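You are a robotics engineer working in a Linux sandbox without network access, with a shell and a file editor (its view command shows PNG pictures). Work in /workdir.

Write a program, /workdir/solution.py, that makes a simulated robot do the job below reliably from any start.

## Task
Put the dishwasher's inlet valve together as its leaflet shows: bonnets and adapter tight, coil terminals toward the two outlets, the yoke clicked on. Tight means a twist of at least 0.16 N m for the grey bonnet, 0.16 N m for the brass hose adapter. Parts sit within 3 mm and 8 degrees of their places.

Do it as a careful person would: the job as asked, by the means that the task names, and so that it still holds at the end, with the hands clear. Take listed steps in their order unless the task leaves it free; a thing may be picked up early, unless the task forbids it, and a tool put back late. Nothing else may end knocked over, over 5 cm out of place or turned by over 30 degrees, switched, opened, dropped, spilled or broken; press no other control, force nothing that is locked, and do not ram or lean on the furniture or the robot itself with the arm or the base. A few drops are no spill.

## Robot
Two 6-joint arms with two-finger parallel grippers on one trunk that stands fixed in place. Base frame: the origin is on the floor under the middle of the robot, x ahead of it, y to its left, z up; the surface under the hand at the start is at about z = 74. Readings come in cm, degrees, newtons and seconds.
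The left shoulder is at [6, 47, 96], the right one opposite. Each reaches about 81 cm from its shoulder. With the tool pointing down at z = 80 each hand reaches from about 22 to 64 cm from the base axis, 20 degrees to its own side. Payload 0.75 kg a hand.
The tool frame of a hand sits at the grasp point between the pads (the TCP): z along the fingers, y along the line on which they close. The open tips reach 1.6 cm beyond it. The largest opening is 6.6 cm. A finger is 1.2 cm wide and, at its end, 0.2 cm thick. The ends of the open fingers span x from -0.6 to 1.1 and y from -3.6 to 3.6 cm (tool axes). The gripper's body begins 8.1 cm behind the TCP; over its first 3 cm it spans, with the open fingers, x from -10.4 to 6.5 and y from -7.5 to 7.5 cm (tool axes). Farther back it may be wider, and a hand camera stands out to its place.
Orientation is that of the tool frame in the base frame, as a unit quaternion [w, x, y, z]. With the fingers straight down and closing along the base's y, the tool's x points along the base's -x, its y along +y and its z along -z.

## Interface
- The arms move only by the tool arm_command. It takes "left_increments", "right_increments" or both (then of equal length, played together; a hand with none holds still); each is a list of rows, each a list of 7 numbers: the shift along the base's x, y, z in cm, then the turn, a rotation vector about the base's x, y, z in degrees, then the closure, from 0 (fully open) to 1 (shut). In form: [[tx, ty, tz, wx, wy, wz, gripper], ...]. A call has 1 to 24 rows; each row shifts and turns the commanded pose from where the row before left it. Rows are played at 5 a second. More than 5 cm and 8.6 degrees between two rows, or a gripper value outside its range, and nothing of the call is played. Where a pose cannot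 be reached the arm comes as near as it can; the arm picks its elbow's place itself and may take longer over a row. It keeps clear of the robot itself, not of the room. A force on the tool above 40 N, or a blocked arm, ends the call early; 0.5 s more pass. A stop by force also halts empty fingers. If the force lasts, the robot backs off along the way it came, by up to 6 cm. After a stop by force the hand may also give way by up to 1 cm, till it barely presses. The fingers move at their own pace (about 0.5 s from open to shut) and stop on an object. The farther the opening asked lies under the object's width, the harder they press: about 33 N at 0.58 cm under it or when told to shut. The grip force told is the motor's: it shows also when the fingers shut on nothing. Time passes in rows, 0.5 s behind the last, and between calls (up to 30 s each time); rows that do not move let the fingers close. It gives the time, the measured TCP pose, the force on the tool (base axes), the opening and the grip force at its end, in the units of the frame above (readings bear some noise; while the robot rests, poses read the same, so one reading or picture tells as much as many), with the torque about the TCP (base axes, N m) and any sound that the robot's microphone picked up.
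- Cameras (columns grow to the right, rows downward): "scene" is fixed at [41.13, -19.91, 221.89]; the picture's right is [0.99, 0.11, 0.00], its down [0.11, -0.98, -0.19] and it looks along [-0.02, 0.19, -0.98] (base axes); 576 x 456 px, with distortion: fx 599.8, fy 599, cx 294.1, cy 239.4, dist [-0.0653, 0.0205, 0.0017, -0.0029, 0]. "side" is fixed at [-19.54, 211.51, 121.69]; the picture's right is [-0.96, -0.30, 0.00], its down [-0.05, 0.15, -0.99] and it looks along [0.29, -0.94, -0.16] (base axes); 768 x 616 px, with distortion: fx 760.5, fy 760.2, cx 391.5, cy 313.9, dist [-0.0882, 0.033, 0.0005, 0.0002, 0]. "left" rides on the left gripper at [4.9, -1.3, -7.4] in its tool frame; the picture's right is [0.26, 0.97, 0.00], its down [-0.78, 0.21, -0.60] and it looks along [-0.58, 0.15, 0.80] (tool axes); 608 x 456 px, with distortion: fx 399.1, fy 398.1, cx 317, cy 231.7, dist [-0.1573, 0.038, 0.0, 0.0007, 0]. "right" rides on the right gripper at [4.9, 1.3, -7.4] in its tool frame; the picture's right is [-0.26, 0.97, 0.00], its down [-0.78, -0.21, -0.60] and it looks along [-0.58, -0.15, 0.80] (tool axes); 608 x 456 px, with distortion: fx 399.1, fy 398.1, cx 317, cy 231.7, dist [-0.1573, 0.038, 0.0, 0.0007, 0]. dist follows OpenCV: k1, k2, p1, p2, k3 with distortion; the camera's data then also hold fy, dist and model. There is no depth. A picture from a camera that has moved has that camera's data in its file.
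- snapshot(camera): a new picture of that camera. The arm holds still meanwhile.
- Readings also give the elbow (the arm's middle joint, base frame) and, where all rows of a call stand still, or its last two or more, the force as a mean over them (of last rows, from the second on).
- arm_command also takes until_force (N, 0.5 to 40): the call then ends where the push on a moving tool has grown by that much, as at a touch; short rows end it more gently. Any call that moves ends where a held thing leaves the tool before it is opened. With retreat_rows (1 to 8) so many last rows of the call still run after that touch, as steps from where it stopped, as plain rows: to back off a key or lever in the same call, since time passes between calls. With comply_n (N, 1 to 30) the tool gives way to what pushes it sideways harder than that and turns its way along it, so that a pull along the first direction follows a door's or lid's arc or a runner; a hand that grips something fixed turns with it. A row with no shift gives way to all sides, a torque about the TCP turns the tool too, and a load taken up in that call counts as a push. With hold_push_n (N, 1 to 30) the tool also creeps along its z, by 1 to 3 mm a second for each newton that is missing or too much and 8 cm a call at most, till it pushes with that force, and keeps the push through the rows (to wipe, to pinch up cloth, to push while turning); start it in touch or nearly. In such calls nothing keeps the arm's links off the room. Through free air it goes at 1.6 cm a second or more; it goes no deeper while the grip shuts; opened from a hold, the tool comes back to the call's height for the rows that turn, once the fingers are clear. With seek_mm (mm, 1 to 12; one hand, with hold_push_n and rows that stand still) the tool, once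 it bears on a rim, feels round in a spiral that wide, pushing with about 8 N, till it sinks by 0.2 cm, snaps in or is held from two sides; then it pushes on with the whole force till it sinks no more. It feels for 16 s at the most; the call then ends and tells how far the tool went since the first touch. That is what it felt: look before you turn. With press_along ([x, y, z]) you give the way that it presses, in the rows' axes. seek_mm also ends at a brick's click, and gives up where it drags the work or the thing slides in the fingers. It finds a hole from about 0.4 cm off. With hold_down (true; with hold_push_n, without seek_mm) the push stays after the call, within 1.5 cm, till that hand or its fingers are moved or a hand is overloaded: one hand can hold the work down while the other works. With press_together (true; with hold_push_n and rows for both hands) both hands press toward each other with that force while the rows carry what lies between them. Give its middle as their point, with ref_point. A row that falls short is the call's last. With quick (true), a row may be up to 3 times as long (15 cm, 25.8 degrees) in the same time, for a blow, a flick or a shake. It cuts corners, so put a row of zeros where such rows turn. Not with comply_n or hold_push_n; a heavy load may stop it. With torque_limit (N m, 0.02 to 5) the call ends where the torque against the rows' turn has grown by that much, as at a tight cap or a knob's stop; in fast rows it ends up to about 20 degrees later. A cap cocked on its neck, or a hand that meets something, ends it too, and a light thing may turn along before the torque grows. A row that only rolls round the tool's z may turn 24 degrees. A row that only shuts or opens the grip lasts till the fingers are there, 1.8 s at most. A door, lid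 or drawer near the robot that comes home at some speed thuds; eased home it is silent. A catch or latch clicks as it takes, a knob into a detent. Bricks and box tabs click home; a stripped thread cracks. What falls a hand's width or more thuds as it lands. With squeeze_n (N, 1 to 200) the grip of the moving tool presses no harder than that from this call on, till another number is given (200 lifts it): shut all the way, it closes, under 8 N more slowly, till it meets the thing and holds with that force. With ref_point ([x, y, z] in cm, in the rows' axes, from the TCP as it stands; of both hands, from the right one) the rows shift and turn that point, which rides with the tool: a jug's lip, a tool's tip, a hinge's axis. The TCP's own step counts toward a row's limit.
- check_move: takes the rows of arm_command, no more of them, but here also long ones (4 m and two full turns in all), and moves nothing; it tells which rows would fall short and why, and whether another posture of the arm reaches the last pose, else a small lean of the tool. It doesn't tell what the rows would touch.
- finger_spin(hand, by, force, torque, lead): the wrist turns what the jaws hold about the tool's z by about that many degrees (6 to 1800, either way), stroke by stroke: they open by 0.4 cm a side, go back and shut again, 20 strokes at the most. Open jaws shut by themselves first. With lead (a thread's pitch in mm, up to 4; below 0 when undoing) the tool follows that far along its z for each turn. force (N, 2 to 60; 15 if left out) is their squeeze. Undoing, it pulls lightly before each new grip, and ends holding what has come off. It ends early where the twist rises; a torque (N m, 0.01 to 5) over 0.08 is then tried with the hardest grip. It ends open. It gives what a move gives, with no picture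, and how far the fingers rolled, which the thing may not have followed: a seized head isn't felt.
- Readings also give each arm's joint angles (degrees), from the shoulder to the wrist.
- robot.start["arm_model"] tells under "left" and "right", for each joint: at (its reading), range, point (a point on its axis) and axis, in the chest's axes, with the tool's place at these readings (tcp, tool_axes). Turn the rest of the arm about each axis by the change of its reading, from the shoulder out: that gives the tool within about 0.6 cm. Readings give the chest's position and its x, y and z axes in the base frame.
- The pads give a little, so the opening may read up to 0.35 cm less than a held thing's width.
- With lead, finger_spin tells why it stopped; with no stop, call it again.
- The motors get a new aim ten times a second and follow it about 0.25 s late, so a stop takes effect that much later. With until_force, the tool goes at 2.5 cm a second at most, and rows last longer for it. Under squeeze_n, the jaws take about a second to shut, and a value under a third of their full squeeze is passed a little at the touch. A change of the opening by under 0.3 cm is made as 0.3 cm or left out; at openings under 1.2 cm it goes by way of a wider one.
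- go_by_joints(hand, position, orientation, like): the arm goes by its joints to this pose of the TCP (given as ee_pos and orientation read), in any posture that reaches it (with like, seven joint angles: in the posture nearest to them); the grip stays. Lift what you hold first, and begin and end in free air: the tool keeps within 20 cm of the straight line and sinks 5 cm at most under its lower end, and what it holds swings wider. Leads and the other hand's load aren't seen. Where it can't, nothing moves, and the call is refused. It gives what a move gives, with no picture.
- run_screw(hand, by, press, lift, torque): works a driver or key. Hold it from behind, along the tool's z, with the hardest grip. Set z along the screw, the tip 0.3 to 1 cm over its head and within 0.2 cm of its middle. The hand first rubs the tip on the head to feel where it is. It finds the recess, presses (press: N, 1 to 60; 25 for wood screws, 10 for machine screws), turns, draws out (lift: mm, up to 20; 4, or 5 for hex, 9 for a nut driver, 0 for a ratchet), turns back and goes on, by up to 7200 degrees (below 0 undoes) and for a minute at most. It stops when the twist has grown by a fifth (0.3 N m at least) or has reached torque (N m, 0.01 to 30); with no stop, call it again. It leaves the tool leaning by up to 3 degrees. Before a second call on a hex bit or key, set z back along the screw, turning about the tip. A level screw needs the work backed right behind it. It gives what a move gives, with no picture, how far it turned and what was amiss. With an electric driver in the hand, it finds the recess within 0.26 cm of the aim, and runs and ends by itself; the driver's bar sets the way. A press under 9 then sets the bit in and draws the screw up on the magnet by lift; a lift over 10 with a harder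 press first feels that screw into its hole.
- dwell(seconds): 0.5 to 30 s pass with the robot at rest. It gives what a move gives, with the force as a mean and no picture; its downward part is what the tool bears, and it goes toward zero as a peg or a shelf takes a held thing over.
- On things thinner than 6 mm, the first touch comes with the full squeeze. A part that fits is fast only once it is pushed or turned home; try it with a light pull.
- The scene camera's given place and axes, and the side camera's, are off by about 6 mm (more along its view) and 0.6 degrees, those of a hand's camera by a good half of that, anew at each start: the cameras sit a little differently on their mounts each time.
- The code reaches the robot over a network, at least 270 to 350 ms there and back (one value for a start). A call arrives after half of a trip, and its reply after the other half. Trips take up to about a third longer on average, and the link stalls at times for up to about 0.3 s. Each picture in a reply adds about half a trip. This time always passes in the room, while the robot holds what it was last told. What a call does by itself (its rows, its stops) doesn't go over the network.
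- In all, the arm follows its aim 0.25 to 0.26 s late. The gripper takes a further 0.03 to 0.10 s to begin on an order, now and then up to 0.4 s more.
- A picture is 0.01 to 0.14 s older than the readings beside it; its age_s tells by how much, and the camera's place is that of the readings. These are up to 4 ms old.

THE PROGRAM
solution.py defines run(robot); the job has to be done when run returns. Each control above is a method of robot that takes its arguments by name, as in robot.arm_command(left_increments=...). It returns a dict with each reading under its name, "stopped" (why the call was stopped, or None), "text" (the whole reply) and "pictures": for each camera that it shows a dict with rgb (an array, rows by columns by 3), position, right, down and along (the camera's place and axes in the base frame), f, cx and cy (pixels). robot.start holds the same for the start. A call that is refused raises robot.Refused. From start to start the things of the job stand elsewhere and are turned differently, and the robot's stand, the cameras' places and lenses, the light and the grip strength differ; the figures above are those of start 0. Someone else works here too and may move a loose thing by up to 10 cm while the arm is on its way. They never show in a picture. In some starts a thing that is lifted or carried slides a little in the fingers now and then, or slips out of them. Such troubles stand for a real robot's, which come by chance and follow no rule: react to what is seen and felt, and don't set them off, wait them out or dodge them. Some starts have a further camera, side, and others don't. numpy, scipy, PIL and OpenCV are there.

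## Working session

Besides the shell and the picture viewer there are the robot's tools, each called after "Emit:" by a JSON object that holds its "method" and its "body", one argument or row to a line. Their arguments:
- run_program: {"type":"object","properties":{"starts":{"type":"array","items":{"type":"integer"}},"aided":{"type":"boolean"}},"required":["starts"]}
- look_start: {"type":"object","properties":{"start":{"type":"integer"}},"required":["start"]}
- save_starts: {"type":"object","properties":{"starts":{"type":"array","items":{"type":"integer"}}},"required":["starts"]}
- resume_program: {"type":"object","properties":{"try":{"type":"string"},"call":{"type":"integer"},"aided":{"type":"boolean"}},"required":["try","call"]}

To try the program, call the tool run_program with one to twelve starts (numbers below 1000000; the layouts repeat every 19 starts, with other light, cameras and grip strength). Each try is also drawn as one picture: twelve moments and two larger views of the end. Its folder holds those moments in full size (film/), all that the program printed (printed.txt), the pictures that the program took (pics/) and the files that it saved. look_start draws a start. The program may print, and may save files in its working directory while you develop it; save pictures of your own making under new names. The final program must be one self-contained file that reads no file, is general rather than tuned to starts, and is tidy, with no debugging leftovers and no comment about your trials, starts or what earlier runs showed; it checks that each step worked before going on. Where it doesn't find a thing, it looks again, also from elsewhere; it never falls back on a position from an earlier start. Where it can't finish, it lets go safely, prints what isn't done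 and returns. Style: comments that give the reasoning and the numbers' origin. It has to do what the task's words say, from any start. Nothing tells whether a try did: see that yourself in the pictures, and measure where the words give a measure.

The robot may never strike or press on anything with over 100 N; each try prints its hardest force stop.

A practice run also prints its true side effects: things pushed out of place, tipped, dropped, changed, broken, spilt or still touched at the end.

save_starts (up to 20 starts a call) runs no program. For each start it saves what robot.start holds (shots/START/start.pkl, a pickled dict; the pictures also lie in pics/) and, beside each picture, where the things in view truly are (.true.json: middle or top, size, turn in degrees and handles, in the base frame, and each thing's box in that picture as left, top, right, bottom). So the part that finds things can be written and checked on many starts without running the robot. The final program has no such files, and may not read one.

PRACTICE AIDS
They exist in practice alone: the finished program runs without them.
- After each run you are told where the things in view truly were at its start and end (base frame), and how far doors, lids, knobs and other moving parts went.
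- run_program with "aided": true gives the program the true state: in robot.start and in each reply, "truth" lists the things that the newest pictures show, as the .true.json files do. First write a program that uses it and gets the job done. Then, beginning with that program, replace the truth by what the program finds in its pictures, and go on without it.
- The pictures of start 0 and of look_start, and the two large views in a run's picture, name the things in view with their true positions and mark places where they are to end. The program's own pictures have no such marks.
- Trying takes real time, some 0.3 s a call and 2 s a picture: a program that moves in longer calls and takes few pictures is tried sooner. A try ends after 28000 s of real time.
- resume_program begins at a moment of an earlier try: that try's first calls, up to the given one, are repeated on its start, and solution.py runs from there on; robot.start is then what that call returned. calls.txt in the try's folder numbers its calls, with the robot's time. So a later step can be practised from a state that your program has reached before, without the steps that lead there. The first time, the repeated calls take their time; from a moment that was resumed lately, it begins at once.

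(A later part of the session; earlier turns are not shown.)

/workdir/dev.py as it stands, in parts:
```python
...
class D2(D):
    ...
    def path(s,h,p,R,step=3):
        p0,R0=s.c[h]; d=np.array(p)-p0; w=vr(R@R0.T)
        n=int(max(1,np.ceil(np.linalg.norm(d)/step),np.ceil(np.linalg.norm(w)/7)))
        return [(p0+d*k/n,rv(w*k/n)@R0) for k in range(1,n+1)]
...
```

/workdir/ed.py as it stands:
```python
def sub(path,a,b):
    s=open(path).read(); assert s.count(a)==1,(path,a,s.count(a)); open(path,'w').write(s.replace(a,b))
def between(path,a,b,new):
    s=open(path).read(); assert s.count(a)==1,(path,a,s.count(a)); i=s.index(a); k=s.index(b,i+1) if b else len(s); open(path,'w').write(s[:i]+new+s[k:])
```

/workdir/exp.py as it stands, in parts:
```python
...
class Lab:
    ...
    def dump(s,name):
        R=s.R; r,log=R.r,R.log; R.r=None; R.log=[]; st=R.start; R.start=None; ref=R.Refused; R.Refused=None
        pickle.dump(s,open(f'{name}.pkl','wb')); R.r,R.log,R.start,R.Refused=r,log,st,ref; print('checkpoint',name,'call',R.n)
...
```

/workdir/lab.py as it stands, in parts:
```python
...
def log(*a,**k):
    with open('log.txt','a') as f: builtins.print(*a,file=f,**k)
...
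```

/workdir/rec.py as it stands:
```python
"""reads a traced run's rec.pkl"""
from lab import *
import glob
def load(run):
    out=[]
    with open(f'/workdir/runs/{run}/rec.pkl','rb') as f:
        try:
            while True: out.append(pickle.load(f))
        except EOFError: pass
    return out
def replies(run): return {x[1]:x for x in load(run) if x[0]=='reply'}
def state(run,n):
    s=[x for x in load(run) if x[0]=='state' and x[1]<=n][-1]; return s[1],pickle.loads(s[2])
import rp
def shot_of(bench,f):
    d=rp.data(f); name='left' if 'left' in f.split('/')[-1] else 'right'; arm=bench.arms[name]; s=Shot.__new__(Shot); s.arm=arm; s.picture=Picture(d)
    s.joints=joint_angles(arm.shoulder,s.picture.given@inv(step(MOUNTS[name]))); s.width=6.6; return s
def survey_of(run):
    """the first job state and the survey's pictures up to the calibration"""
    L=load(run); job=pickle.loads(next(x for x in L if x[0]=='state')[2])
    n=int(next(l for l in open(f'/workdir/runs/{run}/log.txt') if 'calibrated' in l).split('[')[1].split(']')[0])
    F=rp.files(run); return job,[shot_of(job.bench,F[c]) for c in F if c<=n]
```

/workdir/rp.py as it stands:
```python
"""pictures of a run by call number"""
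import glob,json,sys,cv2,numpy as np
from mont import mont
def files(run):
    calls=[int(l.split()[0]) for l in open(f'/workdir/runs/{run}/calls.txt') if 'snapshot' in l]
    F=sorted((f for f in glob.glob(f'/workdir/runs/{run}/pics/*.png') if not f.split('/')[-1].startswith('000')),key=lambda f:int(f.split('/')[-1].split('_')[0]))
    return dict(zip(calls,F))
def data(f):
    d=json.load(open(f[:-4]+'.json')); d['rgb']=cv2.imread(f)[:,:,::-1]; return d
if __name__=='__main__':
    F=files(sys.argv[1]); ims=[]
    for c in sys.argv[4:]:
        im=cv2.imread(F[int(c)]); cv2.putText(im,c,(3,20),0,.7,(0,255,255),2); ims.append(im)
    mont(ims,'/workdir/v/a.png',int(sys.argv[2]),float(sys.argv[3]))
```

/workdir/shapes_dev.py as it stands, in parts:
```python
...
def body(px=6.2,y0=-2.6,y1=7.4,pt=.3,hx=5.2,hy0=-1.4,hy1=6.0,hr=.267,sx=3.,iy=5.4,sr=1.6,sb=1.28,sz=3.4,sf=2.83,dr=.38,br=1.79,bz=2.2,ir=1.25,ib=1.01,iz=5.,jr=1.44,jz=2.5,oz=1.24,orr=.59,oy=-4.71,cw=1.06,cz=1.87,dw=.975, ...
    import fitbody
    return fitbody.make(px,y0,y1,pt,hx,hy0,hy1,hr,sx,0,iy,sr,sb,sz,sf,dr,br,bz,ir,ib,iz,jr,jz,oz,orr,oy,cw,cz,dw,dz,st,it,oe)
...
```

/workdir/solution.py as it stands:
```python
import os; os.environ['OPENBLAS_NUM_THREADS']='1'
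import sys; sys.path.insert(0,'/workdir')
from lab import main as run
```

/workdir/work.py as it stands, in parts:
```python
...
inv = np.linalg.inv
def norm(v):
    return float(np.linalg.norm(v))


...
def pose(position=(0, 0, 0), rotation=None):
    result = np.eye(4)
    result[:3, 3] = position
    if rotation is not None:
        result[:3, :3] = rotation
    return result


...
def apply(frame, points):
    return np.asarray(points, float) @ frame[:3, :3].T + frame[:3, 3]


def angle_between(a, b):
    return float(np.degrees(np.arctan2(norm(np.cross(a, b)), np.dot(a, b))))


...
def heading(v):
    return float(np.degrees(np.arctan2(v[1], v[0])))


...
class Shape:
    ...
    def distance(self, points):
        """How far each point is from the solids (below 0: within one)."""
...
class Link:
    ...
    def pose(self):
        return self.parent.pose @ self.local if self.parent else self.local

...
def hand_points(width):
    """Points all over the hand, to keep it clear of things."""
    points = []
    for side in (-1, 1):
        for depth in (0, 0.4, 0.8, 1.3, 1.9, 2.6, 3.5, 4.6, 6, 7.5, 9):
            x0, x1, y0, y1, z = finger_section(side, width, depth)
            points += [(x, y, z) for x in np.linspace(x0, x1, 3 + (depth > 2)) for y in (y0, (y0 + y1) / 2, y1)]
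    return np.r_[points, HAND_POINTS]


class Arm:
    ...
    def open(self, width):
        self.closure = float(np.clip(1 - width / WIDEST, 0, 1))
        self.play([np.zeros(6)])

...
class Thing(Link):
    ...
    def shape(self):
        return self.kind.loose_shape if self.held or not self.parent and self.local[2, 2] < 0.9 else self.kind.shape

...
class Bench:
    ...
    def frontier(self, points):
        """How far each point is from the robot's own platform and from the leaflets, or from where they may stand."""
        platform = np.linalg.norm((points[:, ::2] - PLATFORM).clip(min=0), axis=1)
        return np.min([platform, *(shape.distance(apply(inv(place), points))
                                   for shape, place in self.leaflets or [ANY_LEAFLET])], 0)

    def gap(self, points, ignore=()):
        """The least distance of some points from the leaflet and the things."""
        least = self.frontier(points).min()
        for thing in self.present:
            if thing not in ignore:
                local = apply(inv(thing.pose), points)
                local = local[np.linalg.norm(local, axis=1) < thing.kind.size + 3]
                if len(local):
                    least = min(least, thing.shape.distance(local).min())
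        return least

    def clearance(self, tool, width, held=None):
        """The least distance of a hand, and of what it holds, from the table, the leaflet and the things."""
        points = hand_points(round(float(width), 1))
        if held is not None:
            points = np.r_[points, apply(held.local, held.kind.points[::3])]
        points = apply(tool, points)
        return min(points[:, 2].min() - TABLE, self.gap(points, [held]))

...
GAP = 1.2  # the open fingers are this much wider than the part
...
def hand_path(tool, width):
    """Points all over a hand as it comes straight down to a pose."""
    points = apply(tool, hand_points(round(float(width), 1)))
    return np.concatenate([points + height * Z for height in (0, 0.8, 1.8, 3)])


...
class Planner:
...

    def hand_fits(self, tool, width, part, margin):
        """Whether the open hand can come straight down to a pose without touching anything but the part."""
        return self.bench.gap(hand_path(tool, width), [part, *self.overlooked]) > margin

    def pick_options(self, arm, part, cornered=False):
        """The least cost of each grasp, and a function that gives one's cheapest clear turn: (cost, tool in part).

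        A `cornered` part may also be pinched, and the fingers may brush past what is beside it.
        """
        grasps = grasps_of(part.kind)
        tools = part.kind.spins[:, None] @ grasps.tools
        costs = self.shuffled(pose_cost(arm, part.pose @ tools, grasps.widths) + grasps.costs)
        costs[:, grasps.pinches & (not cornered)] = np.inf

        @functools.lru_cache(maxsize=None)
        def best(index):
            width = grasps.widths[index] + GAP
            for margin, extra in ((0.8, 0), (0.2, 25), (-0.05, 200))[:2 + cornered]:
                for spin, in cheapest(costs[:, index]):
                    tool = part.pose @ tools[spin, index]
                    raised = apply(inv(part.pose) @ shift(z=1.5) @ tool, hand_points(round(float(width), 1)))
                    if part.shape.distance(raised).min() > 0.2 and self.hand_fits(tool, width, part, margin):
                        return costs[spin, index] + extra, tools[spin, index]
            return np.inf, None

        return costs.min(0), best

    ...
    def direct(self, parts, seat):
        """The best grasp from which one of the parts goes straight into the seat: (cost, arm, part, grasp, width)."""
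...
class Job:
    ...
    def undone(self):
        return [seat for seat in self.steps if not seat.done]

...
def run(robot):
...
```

```bash
cd /workdir; sed -n 140,320p src/i_plan.py; grep -h '!!' runs/05[02]_*/log.txt | sed 's/.*\] //' | sort | uniq -c | sort -rn
```

```text
            return np.inf, None

        return costs.min(0), best

    def fit_option(self, arm, seat, part, grasp, width):
        """The best way to bring a part, held by a grasp, into its seat: (cost, its turn in the body)."""
        if seat.kind.screws and (angle_between(grasp[:3, 2], -Z) > 5 or norm(grasp[:2, 3]) > 0.45):
            return np.inf, None
        # Seen end-on, the polished plunger could slide or tip in the fingers unnoticed; seen level, so could its seat.
        if seat.kind is PLUNGER and not 22 < angle_between((grasp @ arm.camera.local)[:3, 3] - PLUNGER.middle, Z) < 50:
            return np.inf, None
        tools = self.body.pose @ shift(*seat.at, seat.free) @ part.kind.spins @ grasp
        costs = pose_cost(arm, tools, width, seat.gates[0] - seat.free + STROKE)
        if seat.kind.screws:
            # Screwing starts at the far end of the hand's roll.
            costs += np.where(arm is self.worker, 0.5 * np.abs(arm.tool.joints_for(tools)[:, 5] + 150), np.inf)
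        for margin, extra in ((0.6, 0), (0.1, 10)):
            for spin, in cheapest(costs):
                # The fingertips may come to rest on a rim a little early.
                if self.hand_fits(shift(z=0.3) @ tools[spin], width + GAP, part, margin):
                    return costs[spin] + extra, part.kind.spins[spin]
        return np.inf, None

    def elbow_room(self, spots, part):
        """How far each spot on the table is from all else."""
        points = np.c_[spots, np.full(len(spots), TABLE + 0.25)]
        others = [(thing.shape, thing.pose) for thing in self.bench.present if thing is not part]
        return np.min([self.bench.frontier(points) - 3, *beside_body(self.reserved, points) - 2,
                       *(shape.distance(apply(inv(place), points + height * Z))
                         for shape, place in others for height in (0, 1))], 0)

    def spots(self, part):
        """Free spots on the table, and the cost of working from each."""
        spots = PLAN[::8, ::8, :2].reshape(-1, 2)
        spots = spots[self.on_table(spots) > 1]
        room = self.elbow_room(spots, part) - part.kind.radius
        reach = np.linalg.norm(spots - self.worker.shoulder[:2], axis=1)
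        beyond = (reach - PLUMB_REACH[1] + 1).clip(min=0)
        costs = (40 * (beyond > 0) + 15 * beyond + 5 * (PLUMB_REACH[0] + 3 - reach).clip(min=0)
                 + 12 * (5 - room).clip(min=0) + 0.7 * np.linalg.norm(spots - part.middle[:2], axis=1))
        return spots[room > 0.7], costs[room > 0.7]

    def righting_cost(self, part, rests, moves, exactly=False):
        """How awkward it is to take a fallen part, in each of a stack of poses, with a hand that can turn it up.

        `exactly` also minds the things around, for a single pose.
        """
        side = rests[..., :3, :3] @ part.kind.next_up(moves)
        headings = np.round(np.degrees(np.arctan2(side[..., 1], side[..., 0])) / 15).astype(int) % 24
        slanted = COMPASS[headings] @ turn(45 * Y) @ DOWN @ shift(z=-TIP)
        slanted[..., :3, 3] += (rests @ (*part.kind.middle, 1))[..., :3] + 0.5 * Z
        tools = [slanted, slanted @ turn(180 * Z)]
        return np.min([pose_cost(arm, tool, 2.0) + (np.inf if exactly and not self.hand_fits(tool, 5, part, 0.6) else 0)
                       for arm in self.bench.arms.values() for tool in tools], 0).clip(max=250)

    def place_option(self, arm, part, grasp, width, spots, spot_costs, as_held=False):
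        """The most useful way to set down a part held by a grasp: (cost, pose to let go in, pose it comes to rest in).

        `as_held` leaves its tilt as it is, so that it may topple.
        """
        kind, stances = part.kind, []
        rests = [(kind.standing(pose(rotation=part.pose[:3, :3])), 0)] if as_held else kind.rests
        for (rest, moves), spin in itertools.product(rests, kind.spins[::max(len(kind.spins) // 2, 1)]):
            rest = rest @ spin
            for lean in {0} if moves else {0, kind.lean, -kind.lean}:
                stance = kind.standing(turn(lean * (rest @ grasp)[:3, 1]) @ pose(rotation=rest[:3, :3]))
                # Where the fingertips would touch the table first, the part falls the last few millimetres.
                fall = max(0.1 - tip_height(stance @ grasp, width), 0)
                if as_held or (stance @ grasp)[2, 2] < -0.5 and abs((stance @ grasp)[2, 1]) < 0.2 and fall < 0.6:
                    stances.append((shift(z=fall) @ stance, rest, abs(lean) + 100 * fall, moves))
        reach = np.linalg.norm(spots - arm.shoulder[:2], axis=1)
        near = np.flatnonzero(reach < 72)
        near = near[np.argsort(spot_costs[near] + 2 * reach[near].clip(min=55))][:60]
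        if not stances or not len(near):
            return np.inf, None, None
        frames = np.array([shift(*spot, TABLE) for spot in spots[near]])[:, None] @ COMPASS
        costs = np.array([pose_cost(arm, shift(z=0.2) @ frames @ stance @ grasp, width, 4.0) + cost
                          + spot_costs[near, None] + 100 * revisits(part, frames @ rest)
                          + (300 * moves + self.righting_cost(part, frames @ rest, moves) if moves else 0)
                          for stance, rest, cost, moves in stances])
        choice = (np.inf, None, None)
        for index, spot, yaw in cheapest(costs, 300):
            cost, moves = costs[index, spot, yaw], stances[index][3]
            stance, rest = (frames[spot, yaw] @ each for each in stances[index][:2])
            if cost < choice[0] and self.hand_fits(stance @ grasp, width + GAP, part, 0.8):
                if moves:
                    cost += self.righting_cost(part, rest, moves, True) - self.righting_cost(part, rest, moves)
                choice = min(choice, (cost, stance, rest), key=first)
        return choice

    def direct(self, parts, seat):
        """The best grasp from which one of the parts goes straight into the seat: (cost, arm, part, grasp, width)."""
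        choice, grasps = (np.inf,), grasps_of(seat.kind)
        for arm, part in itertools.product(self.bench.arms.values(), parts):
            bounds, best = self.pick_options(arm, part)
            for index, in cheapest(np.where(grasps.fits, bounds, np.inf)):
                if bounds[index] < choice[0]:
                    cost = self.fit_option(arm, seat, part, grasps.tools[index], grasps.widths[index])[0]
                    if cost + bounds[index] < choice[0] and cost + best(index)[0] < choice[0]:
                        choice = (cost + best(index)[0], arm, part, best(index)[1], grasps.widths[index])
        return choice

    def relay(self, parts, cornered=False):
        """The best grasp for moving one of the parts to a handier place or onto its foot; returns as `direct`."""
        choice = (np.inf,)
        for part in parts:
            grasps, spots = grasps_of(part.kind), self.spots(part)
            for arm in self.bench.arms.values():
                bounds, best = self.pick_options(arm, part, cornered)
                for index, in cheapest(bounds):
                    if bounds[index] < choice[0] and best(index)[0] < choice[0]:
                        cost = self.place_option(arm, part, grasps.tools[index], grasps.widths[index], *spots)[0]
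                        if cost + best(index)[0] < choice[0]:
                            choice = (cost + best(index)[0], arm, part, best(index)[1], grasps.widths[index])
        return choice

    def unblock(self, part):
        """The best grasp for moving something away from a part that no hand can get at; returns as `direct`."""
        loose = [thing for thing in self.bench.present
                 if thing.parent is None and thing.kind.grips and thing not in (part, self.body)]
        self.overlooked = loose
        choice = self.relay([part])
        self.overlooked, self.reserved = [], pose(part.middle)[None]
        if choice[0] < np.inf:
            points = hand_path(part.pose @ choice[3], choice[4] + GAP)
            loose.sort(key=lambda thing: thing.shape.distance(apply(inv(thing.pose), points)).min())
            for thing in loose[:3]:
                if (choice := self.relay([thing]))[0] < np.inf:
                    break
        return choice

    def next_grasp(self, parts, seat):
        """The grasp that best gets one of the parts on its way to a seat; returns as `direct`."""
        if (choice := self.direct([part for part in parts if part.kind is seat.kind], seat))[0] < np.inf:
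            return choice
        for part in parts:
            part.haunts.append(part.pose)
        if (choice := self.relay(parts, self.setbacks > 3))[0] < np.inf:
            return choice
        if (choice := self.unblock(parts[0]))[0] < np.inf:
            return choice
        return self.relay(parts, True)

    def body_move(self, handle):
        """The cheapest way to slide the body to where it can be worked on, gripping it by `handle`.

        Returns the arm, the grasp on the handle, its width, the body's poses on the way, and the parts in the way.
        """
        start, pivot = self.body.pose, pose(apply(self.body.pose, (*INLET, 0)))
        moves = np.array([(x, y, 0, 0, 0, yaw) for x in np.arange(-21, 22, 1.5) for y in np.arange(-21, 22, 1.5)
                          for yaw in range(-90, 91, 15)])
        ends = pivot @ np.array([step(move) for move in moves]) @ inv(pivot) @ start
        room = np.max([self.screw_room(arm, ends) for arm in self.bench.arms.values()], 0)
        corners = np.array([(x, y, 0, 1) for x in FOOTPRINT[:, 0] for y in FOOTPRINT[:, 1]])
        corners = (ends @ corners.T).swapaxes(1, 2)[..., :3]
        overhang = -self.on_table(corners).min(1)
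        fit = (room > 1) & (overhang < 2) & (self.bench.frontier(corners.reshape(-1, 3)).reshape(-1, 4).min(1) > 2)
        moves, room, overhang = moves[fit], room[fit], overhang[fit]
        paths = np.reshape([step(share * move) for move in moves for share in np.linspace(0.15, 1, 6)], (-1, 6, 4, 4))
        paths = pivot @ paths @ inv(pivot) @ start
        costs = (np.linalg.norm(moves[:, :2], axis=1) + 0.1 * np.abs(moves[:, 5])
                 + 8 * (3.5 - room).clip(min=0) + 4 * overhang.clip(min=0))
        blocked = {}
        for thing in self.bench.present:
            if thing.parent is None and thing is not self.body:
                gaps = beside_body(paths, apply(thing.pose, thing.kind.points[::5])).min(2)
                blocked[thing] = (gaps.min(1) < 0.5) | (gaps[:, -1] < 1.5)
                # Only the job's own parts may be moved out of the way.
                costs += np.where(blocked[thing], 30 if thing.kind.grips else np.inf, 3 * (3 - gaps[:, -1]).clip(min=0))
        grasps, holds = grasps_of(handle.kind), []
        for arm in self.bench.arms.values():
            bounds, best = self.pick_options(arm, handle)
            holds += [(*best(index), arm, grasps.widths[index]) for index, in cheapest(bounds, 25)]
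        holds = sorted((hold for hold in holds if hold[1] is not None), key=first)
        for index, in cheapest(self.shuffled(costs)):
            for _, grasp, arm, width in holds:
                tools = paths[index] @ inv(start) @ handle.pose @ grasp
                if np.isfinite(pose_cost(arm, tools, width)).all() and all(
                        self.bench.frontier(apply(tool, HAND_POINTS)).min() > 1 for tool in tools):
                    return arm, grasp, width, paths[index], [thing for thing in blocked if blocked[thing][index]]
        raise NoWay("there is no place to work on the valve body")
     20 The valve is put together.
     19 Setback: the plunger isn't where it should be.
      8 Setback: the restrictor didn't enter its seat.
      6 Setback: the plunger is nowhere to be seen.
      4 Setback: the fingers didn't get down to the plunger.
      3 Setback: the plunger isn't in its seat.
      3 Setback: the plunger doesn't sit well.
      3 Setback: the bonnet didn't enter its seat.
      3 Not done: plunger, bonnet, bonnet, blue coil, orange coil, yoke
      2 Setback: the restrictor slipped out of the fingers.
      2 Setback: the orange coil isn't where it should be.
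      2 Setback: the fingers didn't close squarely on the bonnet.
      2 Setback: the diaphragm doesn't sit well.
      2 Setback: the adapter slipped out of the fingers.
      1 Setback: the yoke isn't where it should be.
      1 Setback: the yoke didn't click.
      1 Setback: the valve body isn't where it should be.
      1 Setback: the strainer isn't where it should be.
      1 Setback: the restrictor isn't where it should be.
      1 Setback: the restrictor doesn't sit well.
      1 Setback: the plunger slipped out of the fingers.
      1 Setback: the left hand met something as it took aim.
      1 Setback: the left hand is too far off to take aim.
      1 Setback: the fingers didn't close squarely on the plunger.
      1 Setback: the diaphragm isn't where it should be.
      1 Setback: the diaphragm isn't in its seat.
      1 Setback: the bonnet slipped out of the fingers.
      1 Setback: the blue coil slipped out of the fingers.
      1 Setback: the blue coil isn't where it should be.
      1 Setback: the adapter isn't where it should be.
      1 Setback: the adapter didn't enter its seat.
      1 Not done: restrictor, strainer, adapter, diaphragm, diaphragm, plunger, plunger, bonnet, bonnet, blue coil, orange coil, yoke
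```

```bash
cd /workdir; cat > pc.py <<'E'
"""planner choices on recorded states"""
from rec import *
import os, multiprocessing as mp
def one(run):
    cv2.setNumThreads(1); out={}
    for x in load(run):
        if x[0]!='state': continue
        job=pickle.loads(x[2]); b=job.bench
        if not job.undone or b.carrier or b.body.lost or not job.planner.body_is_handy: continue
        seat=job.undone[0]; parts=[t for t in b.present if t.kind is seat.kind and not any(o.part is t for o in job.steps)]
        if seat.part or not parts: continue
        t0=time.process_time(); c=job.planner.direct(parts,seat)
        out[run[-2:],x[1],seat.kind.name]=(c[0],)+((c[1].name,round(angle_between(c[3][:3,2],-Z)),heading((c[2].pose@c[3])[:3,1])//1) if c[0]<np.inf else ())
    return out
if __name__=='__main__':
    with mp.Pool(2) as p: R=p.map(one,sorted(r for r in os.listdir('runs') if r[:3]=='052' and os.path.exists(f'runs/{r}/log.txt')),1)
    pickle.dump({k:v for r in R for k,v in r.items()},open(sys.argv[1],'wb'))
E
time python3 pc.py /tmp/pc0.pkl
python3 - <<'E'
from ed import *
sub('src/f_arm.py',"for depth in (0, 0.4, 0.8, 1.3, 1.9, 2.6, 3.5, 4.6, 6, 7.5, 9):","for depth in (0, 0.4, 0.8, 1.3, 1.9, *np.linspace(2.6, 9, 9)):")
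between('src/g_bench.py',"    def gap(self, points, ignore=()):","    def clearance(",'''    def gap(self, points, ignore=(), berth=0.0):
        """The least distance of some points from the leaflet, and from the things less each point's `berth`."""
        least, berth = self.frontier(points).min(), np.broadcast_to(berth, len(points))
        for thing in self.present:
            if thing not in ignore:
                local = apply(inv(thing.pose), points)
                if (near := np.linalg.norm(local, axis=1) < thing.kind.size + 3).any():
                    least = min(least, (thing.shape.distance(local[near]) - berth[near]).min())
        return least

''')
I='src/i_plan.py'
between(I,"    def hand_fits(self, tool, width, part, margin):","    def pick_options(",'''    def hand_fits(self, tool, width, part, margin, wary=False):
        """Whether the open hand can come straight down to a pose without touching anything but the part.

        Its back is known less well than its tips, so if `wary` it gets 1 mm more room for each centimetre.
        """
        points = hand_path(tool, width)
        berth = 0.1 * wary * (np.linalg.norm(points - tool[:3, 3], axis=1) - 3).clip(min=0)
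        return self.bench.gap(points, [part, *self.overlooked], berth) > margin

''')
sub(I,'''            for margin, extra in ((0.8, 0), (0.2, 25), (-0.05, 200))[:2 + cornered]:
''','''            rungs = ((0.8, True, 0), (0.2, True, 25), (0.2, False, 60), (-0.05, False, 200))
            for margin, wary, extra in rungs[:3 + cornered]:
''')
sub(I,"self.hand_fits(tool, width, part, margin):","self.hand_fits(tool, width, part, margin, wary):")
sub(I,"for margin, extra in ((0.6, 0), (0.1, 10)):","for margin, wary, extra in ((0.6, True, 0), (0.1, True, 10), (0.1, False, 50)):")
sub(I,"width + GAP, part, margin):","width + GAP, part, margin, wary):")
E
sh build.sh; awk 'length>120' work.py; time python3 pc.py /tmp/pc1.pkl; python3 - <<'E'
import pickle
a,b=(pickle.load(open(f'/tmp/pc{k}.pkl','rb')) for k in (0,1)); print(len(a))
for k in a:
    if a[k][1:]!=b[k][1:] or abs(a[k][0]-b[k][0])>1: print(k,'%.0f'%a[k][0],a[k][1:],'->','%.0f'%b[k][0],b[k][1:])
E
```

```text
220
('44', 409, 'diaphragm') 118 ('left', 30, -83.0) -> 120 ('left', 30, -143.0)
('44', 921, 'diaphragm') 35 ('right', 0, -91.0) -> 39 ('right', 0, 89.0)
('45', 380, 'diaphragm') 169 ('left', 45, -120.0) -> 216 ('left', 45, -165.0)
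('45', 964, 'yoke') 154 ('left', 45, -175.0) -> 214 ('left', 45, -175.0)
('63', 331, 'diaphragm') 243 ('left', 45, 127.0) -> inf ()
('64', 346, 'diaphragm') 170 ('left', 45, -120.0) -> 184 ('right', 45, 15.0)
('64', 819, 'yoke') 155 ('left', 45, -175.0) -> 215 ('left', 45, -175.0)
('65', 139, 'restrictor') 19 ('left', 0, 44.0) -> 20 ('left', 0, 59.0)
('66', 1819, 'restrictor') 36 ('left', 0, -1.0) -> 39 ('left', 0, 179.0)
('68', 180, 'strainer') 108 ('left', 30, -151.0) -> 110 ('left', 30, -120.0)
('69', 1035, 'blue coil') 138 ('right', 45, -83.0) -> 147 ('right', 45, -83.0)
('70', 841, 'orange coil') 107 ('left', 30, -116.0) -> 155 ('left', 30, 64.0)
real	0m12.226s
user	0m22.555s
sys	0m0.792s

real	0m13.824s
user	0m26.083s
sys	0m0.682s
```

```bash
cd /workdir; cat > t.py <<'E'
from rec import *
run='052_start63'; RP=replies(run)
k,job=state(run,485); b=job.bench; seat=job.undone[0]; parts=[t for t in b.present if t.kind is seat.kind]
c=job.planner.direct(parts,seat); T=c[2].pose@c[3]; print(c[0],c[1].name,T[:3,3],T[:3,2],T[:3,0])
P=apply(T,HAND_POINTS)
for t in b.present:
    d=t.shape.distance(apply(inv(t.pose),P))
    if d.min()<3: print(t.kind.name,d.min(),HAND_POINTS[d.argmin()],P[d.argmin()])
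print(job.planner.hand_fits(T,c[4]+GAP,c[2],.2,True),job.planner.hand_fits(T,c[4]+GAP,c[2],.8,True))
E
python3 t.py
```

```text
Traceback (most recent call last):
  File "/workdir/t.py", line 4, in <module>
    c=job.planner.direct(parts,seat); T=c[2].pose@c[3]; print(c[0],c[1].name,T[:3,3],T[:3,2],T[:3,0])
                                        ~^^^
IndexError: tuple index out of range
```

```bash
cd /workdir; sed -i 's/job.planner.direct(parts,seat)/job.planner.next_grasp(parts,seat)/' t.py; python3 t.py
```

```text
249.63718788975356 left [44.31 12.85 77.49] [ 0.  0. -1.] [-0.79  0.61 -0.  ]
True True
```

```bash
cd /workdir; cp work.py solution.py; cp -r src /tmp/src_bak10; python3 -c "import solution; print('ok')"; grep -n -i "trial\|tried\|earlier run\|start [0-9]\|debug\|truth" solution.py; head -12 solution.py; wc -l solution.py
```

```text
ok
1861:        # The first updates were linearised far from the truth, so all are made again from where they ended.
2004:        """What has failed again and again is better tried another way."""
import collections
import contextlib
import functools
import itertools

import cv2
import numpy as np
from scipy.spatial import ConvexHull
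from scipy.spatial.transform import Rotation

# ----------------------------------------------------------------------------
# Poses are 4 x 4 matrices; lengths are in cm and angles in degrees.
2686 solution.py
```

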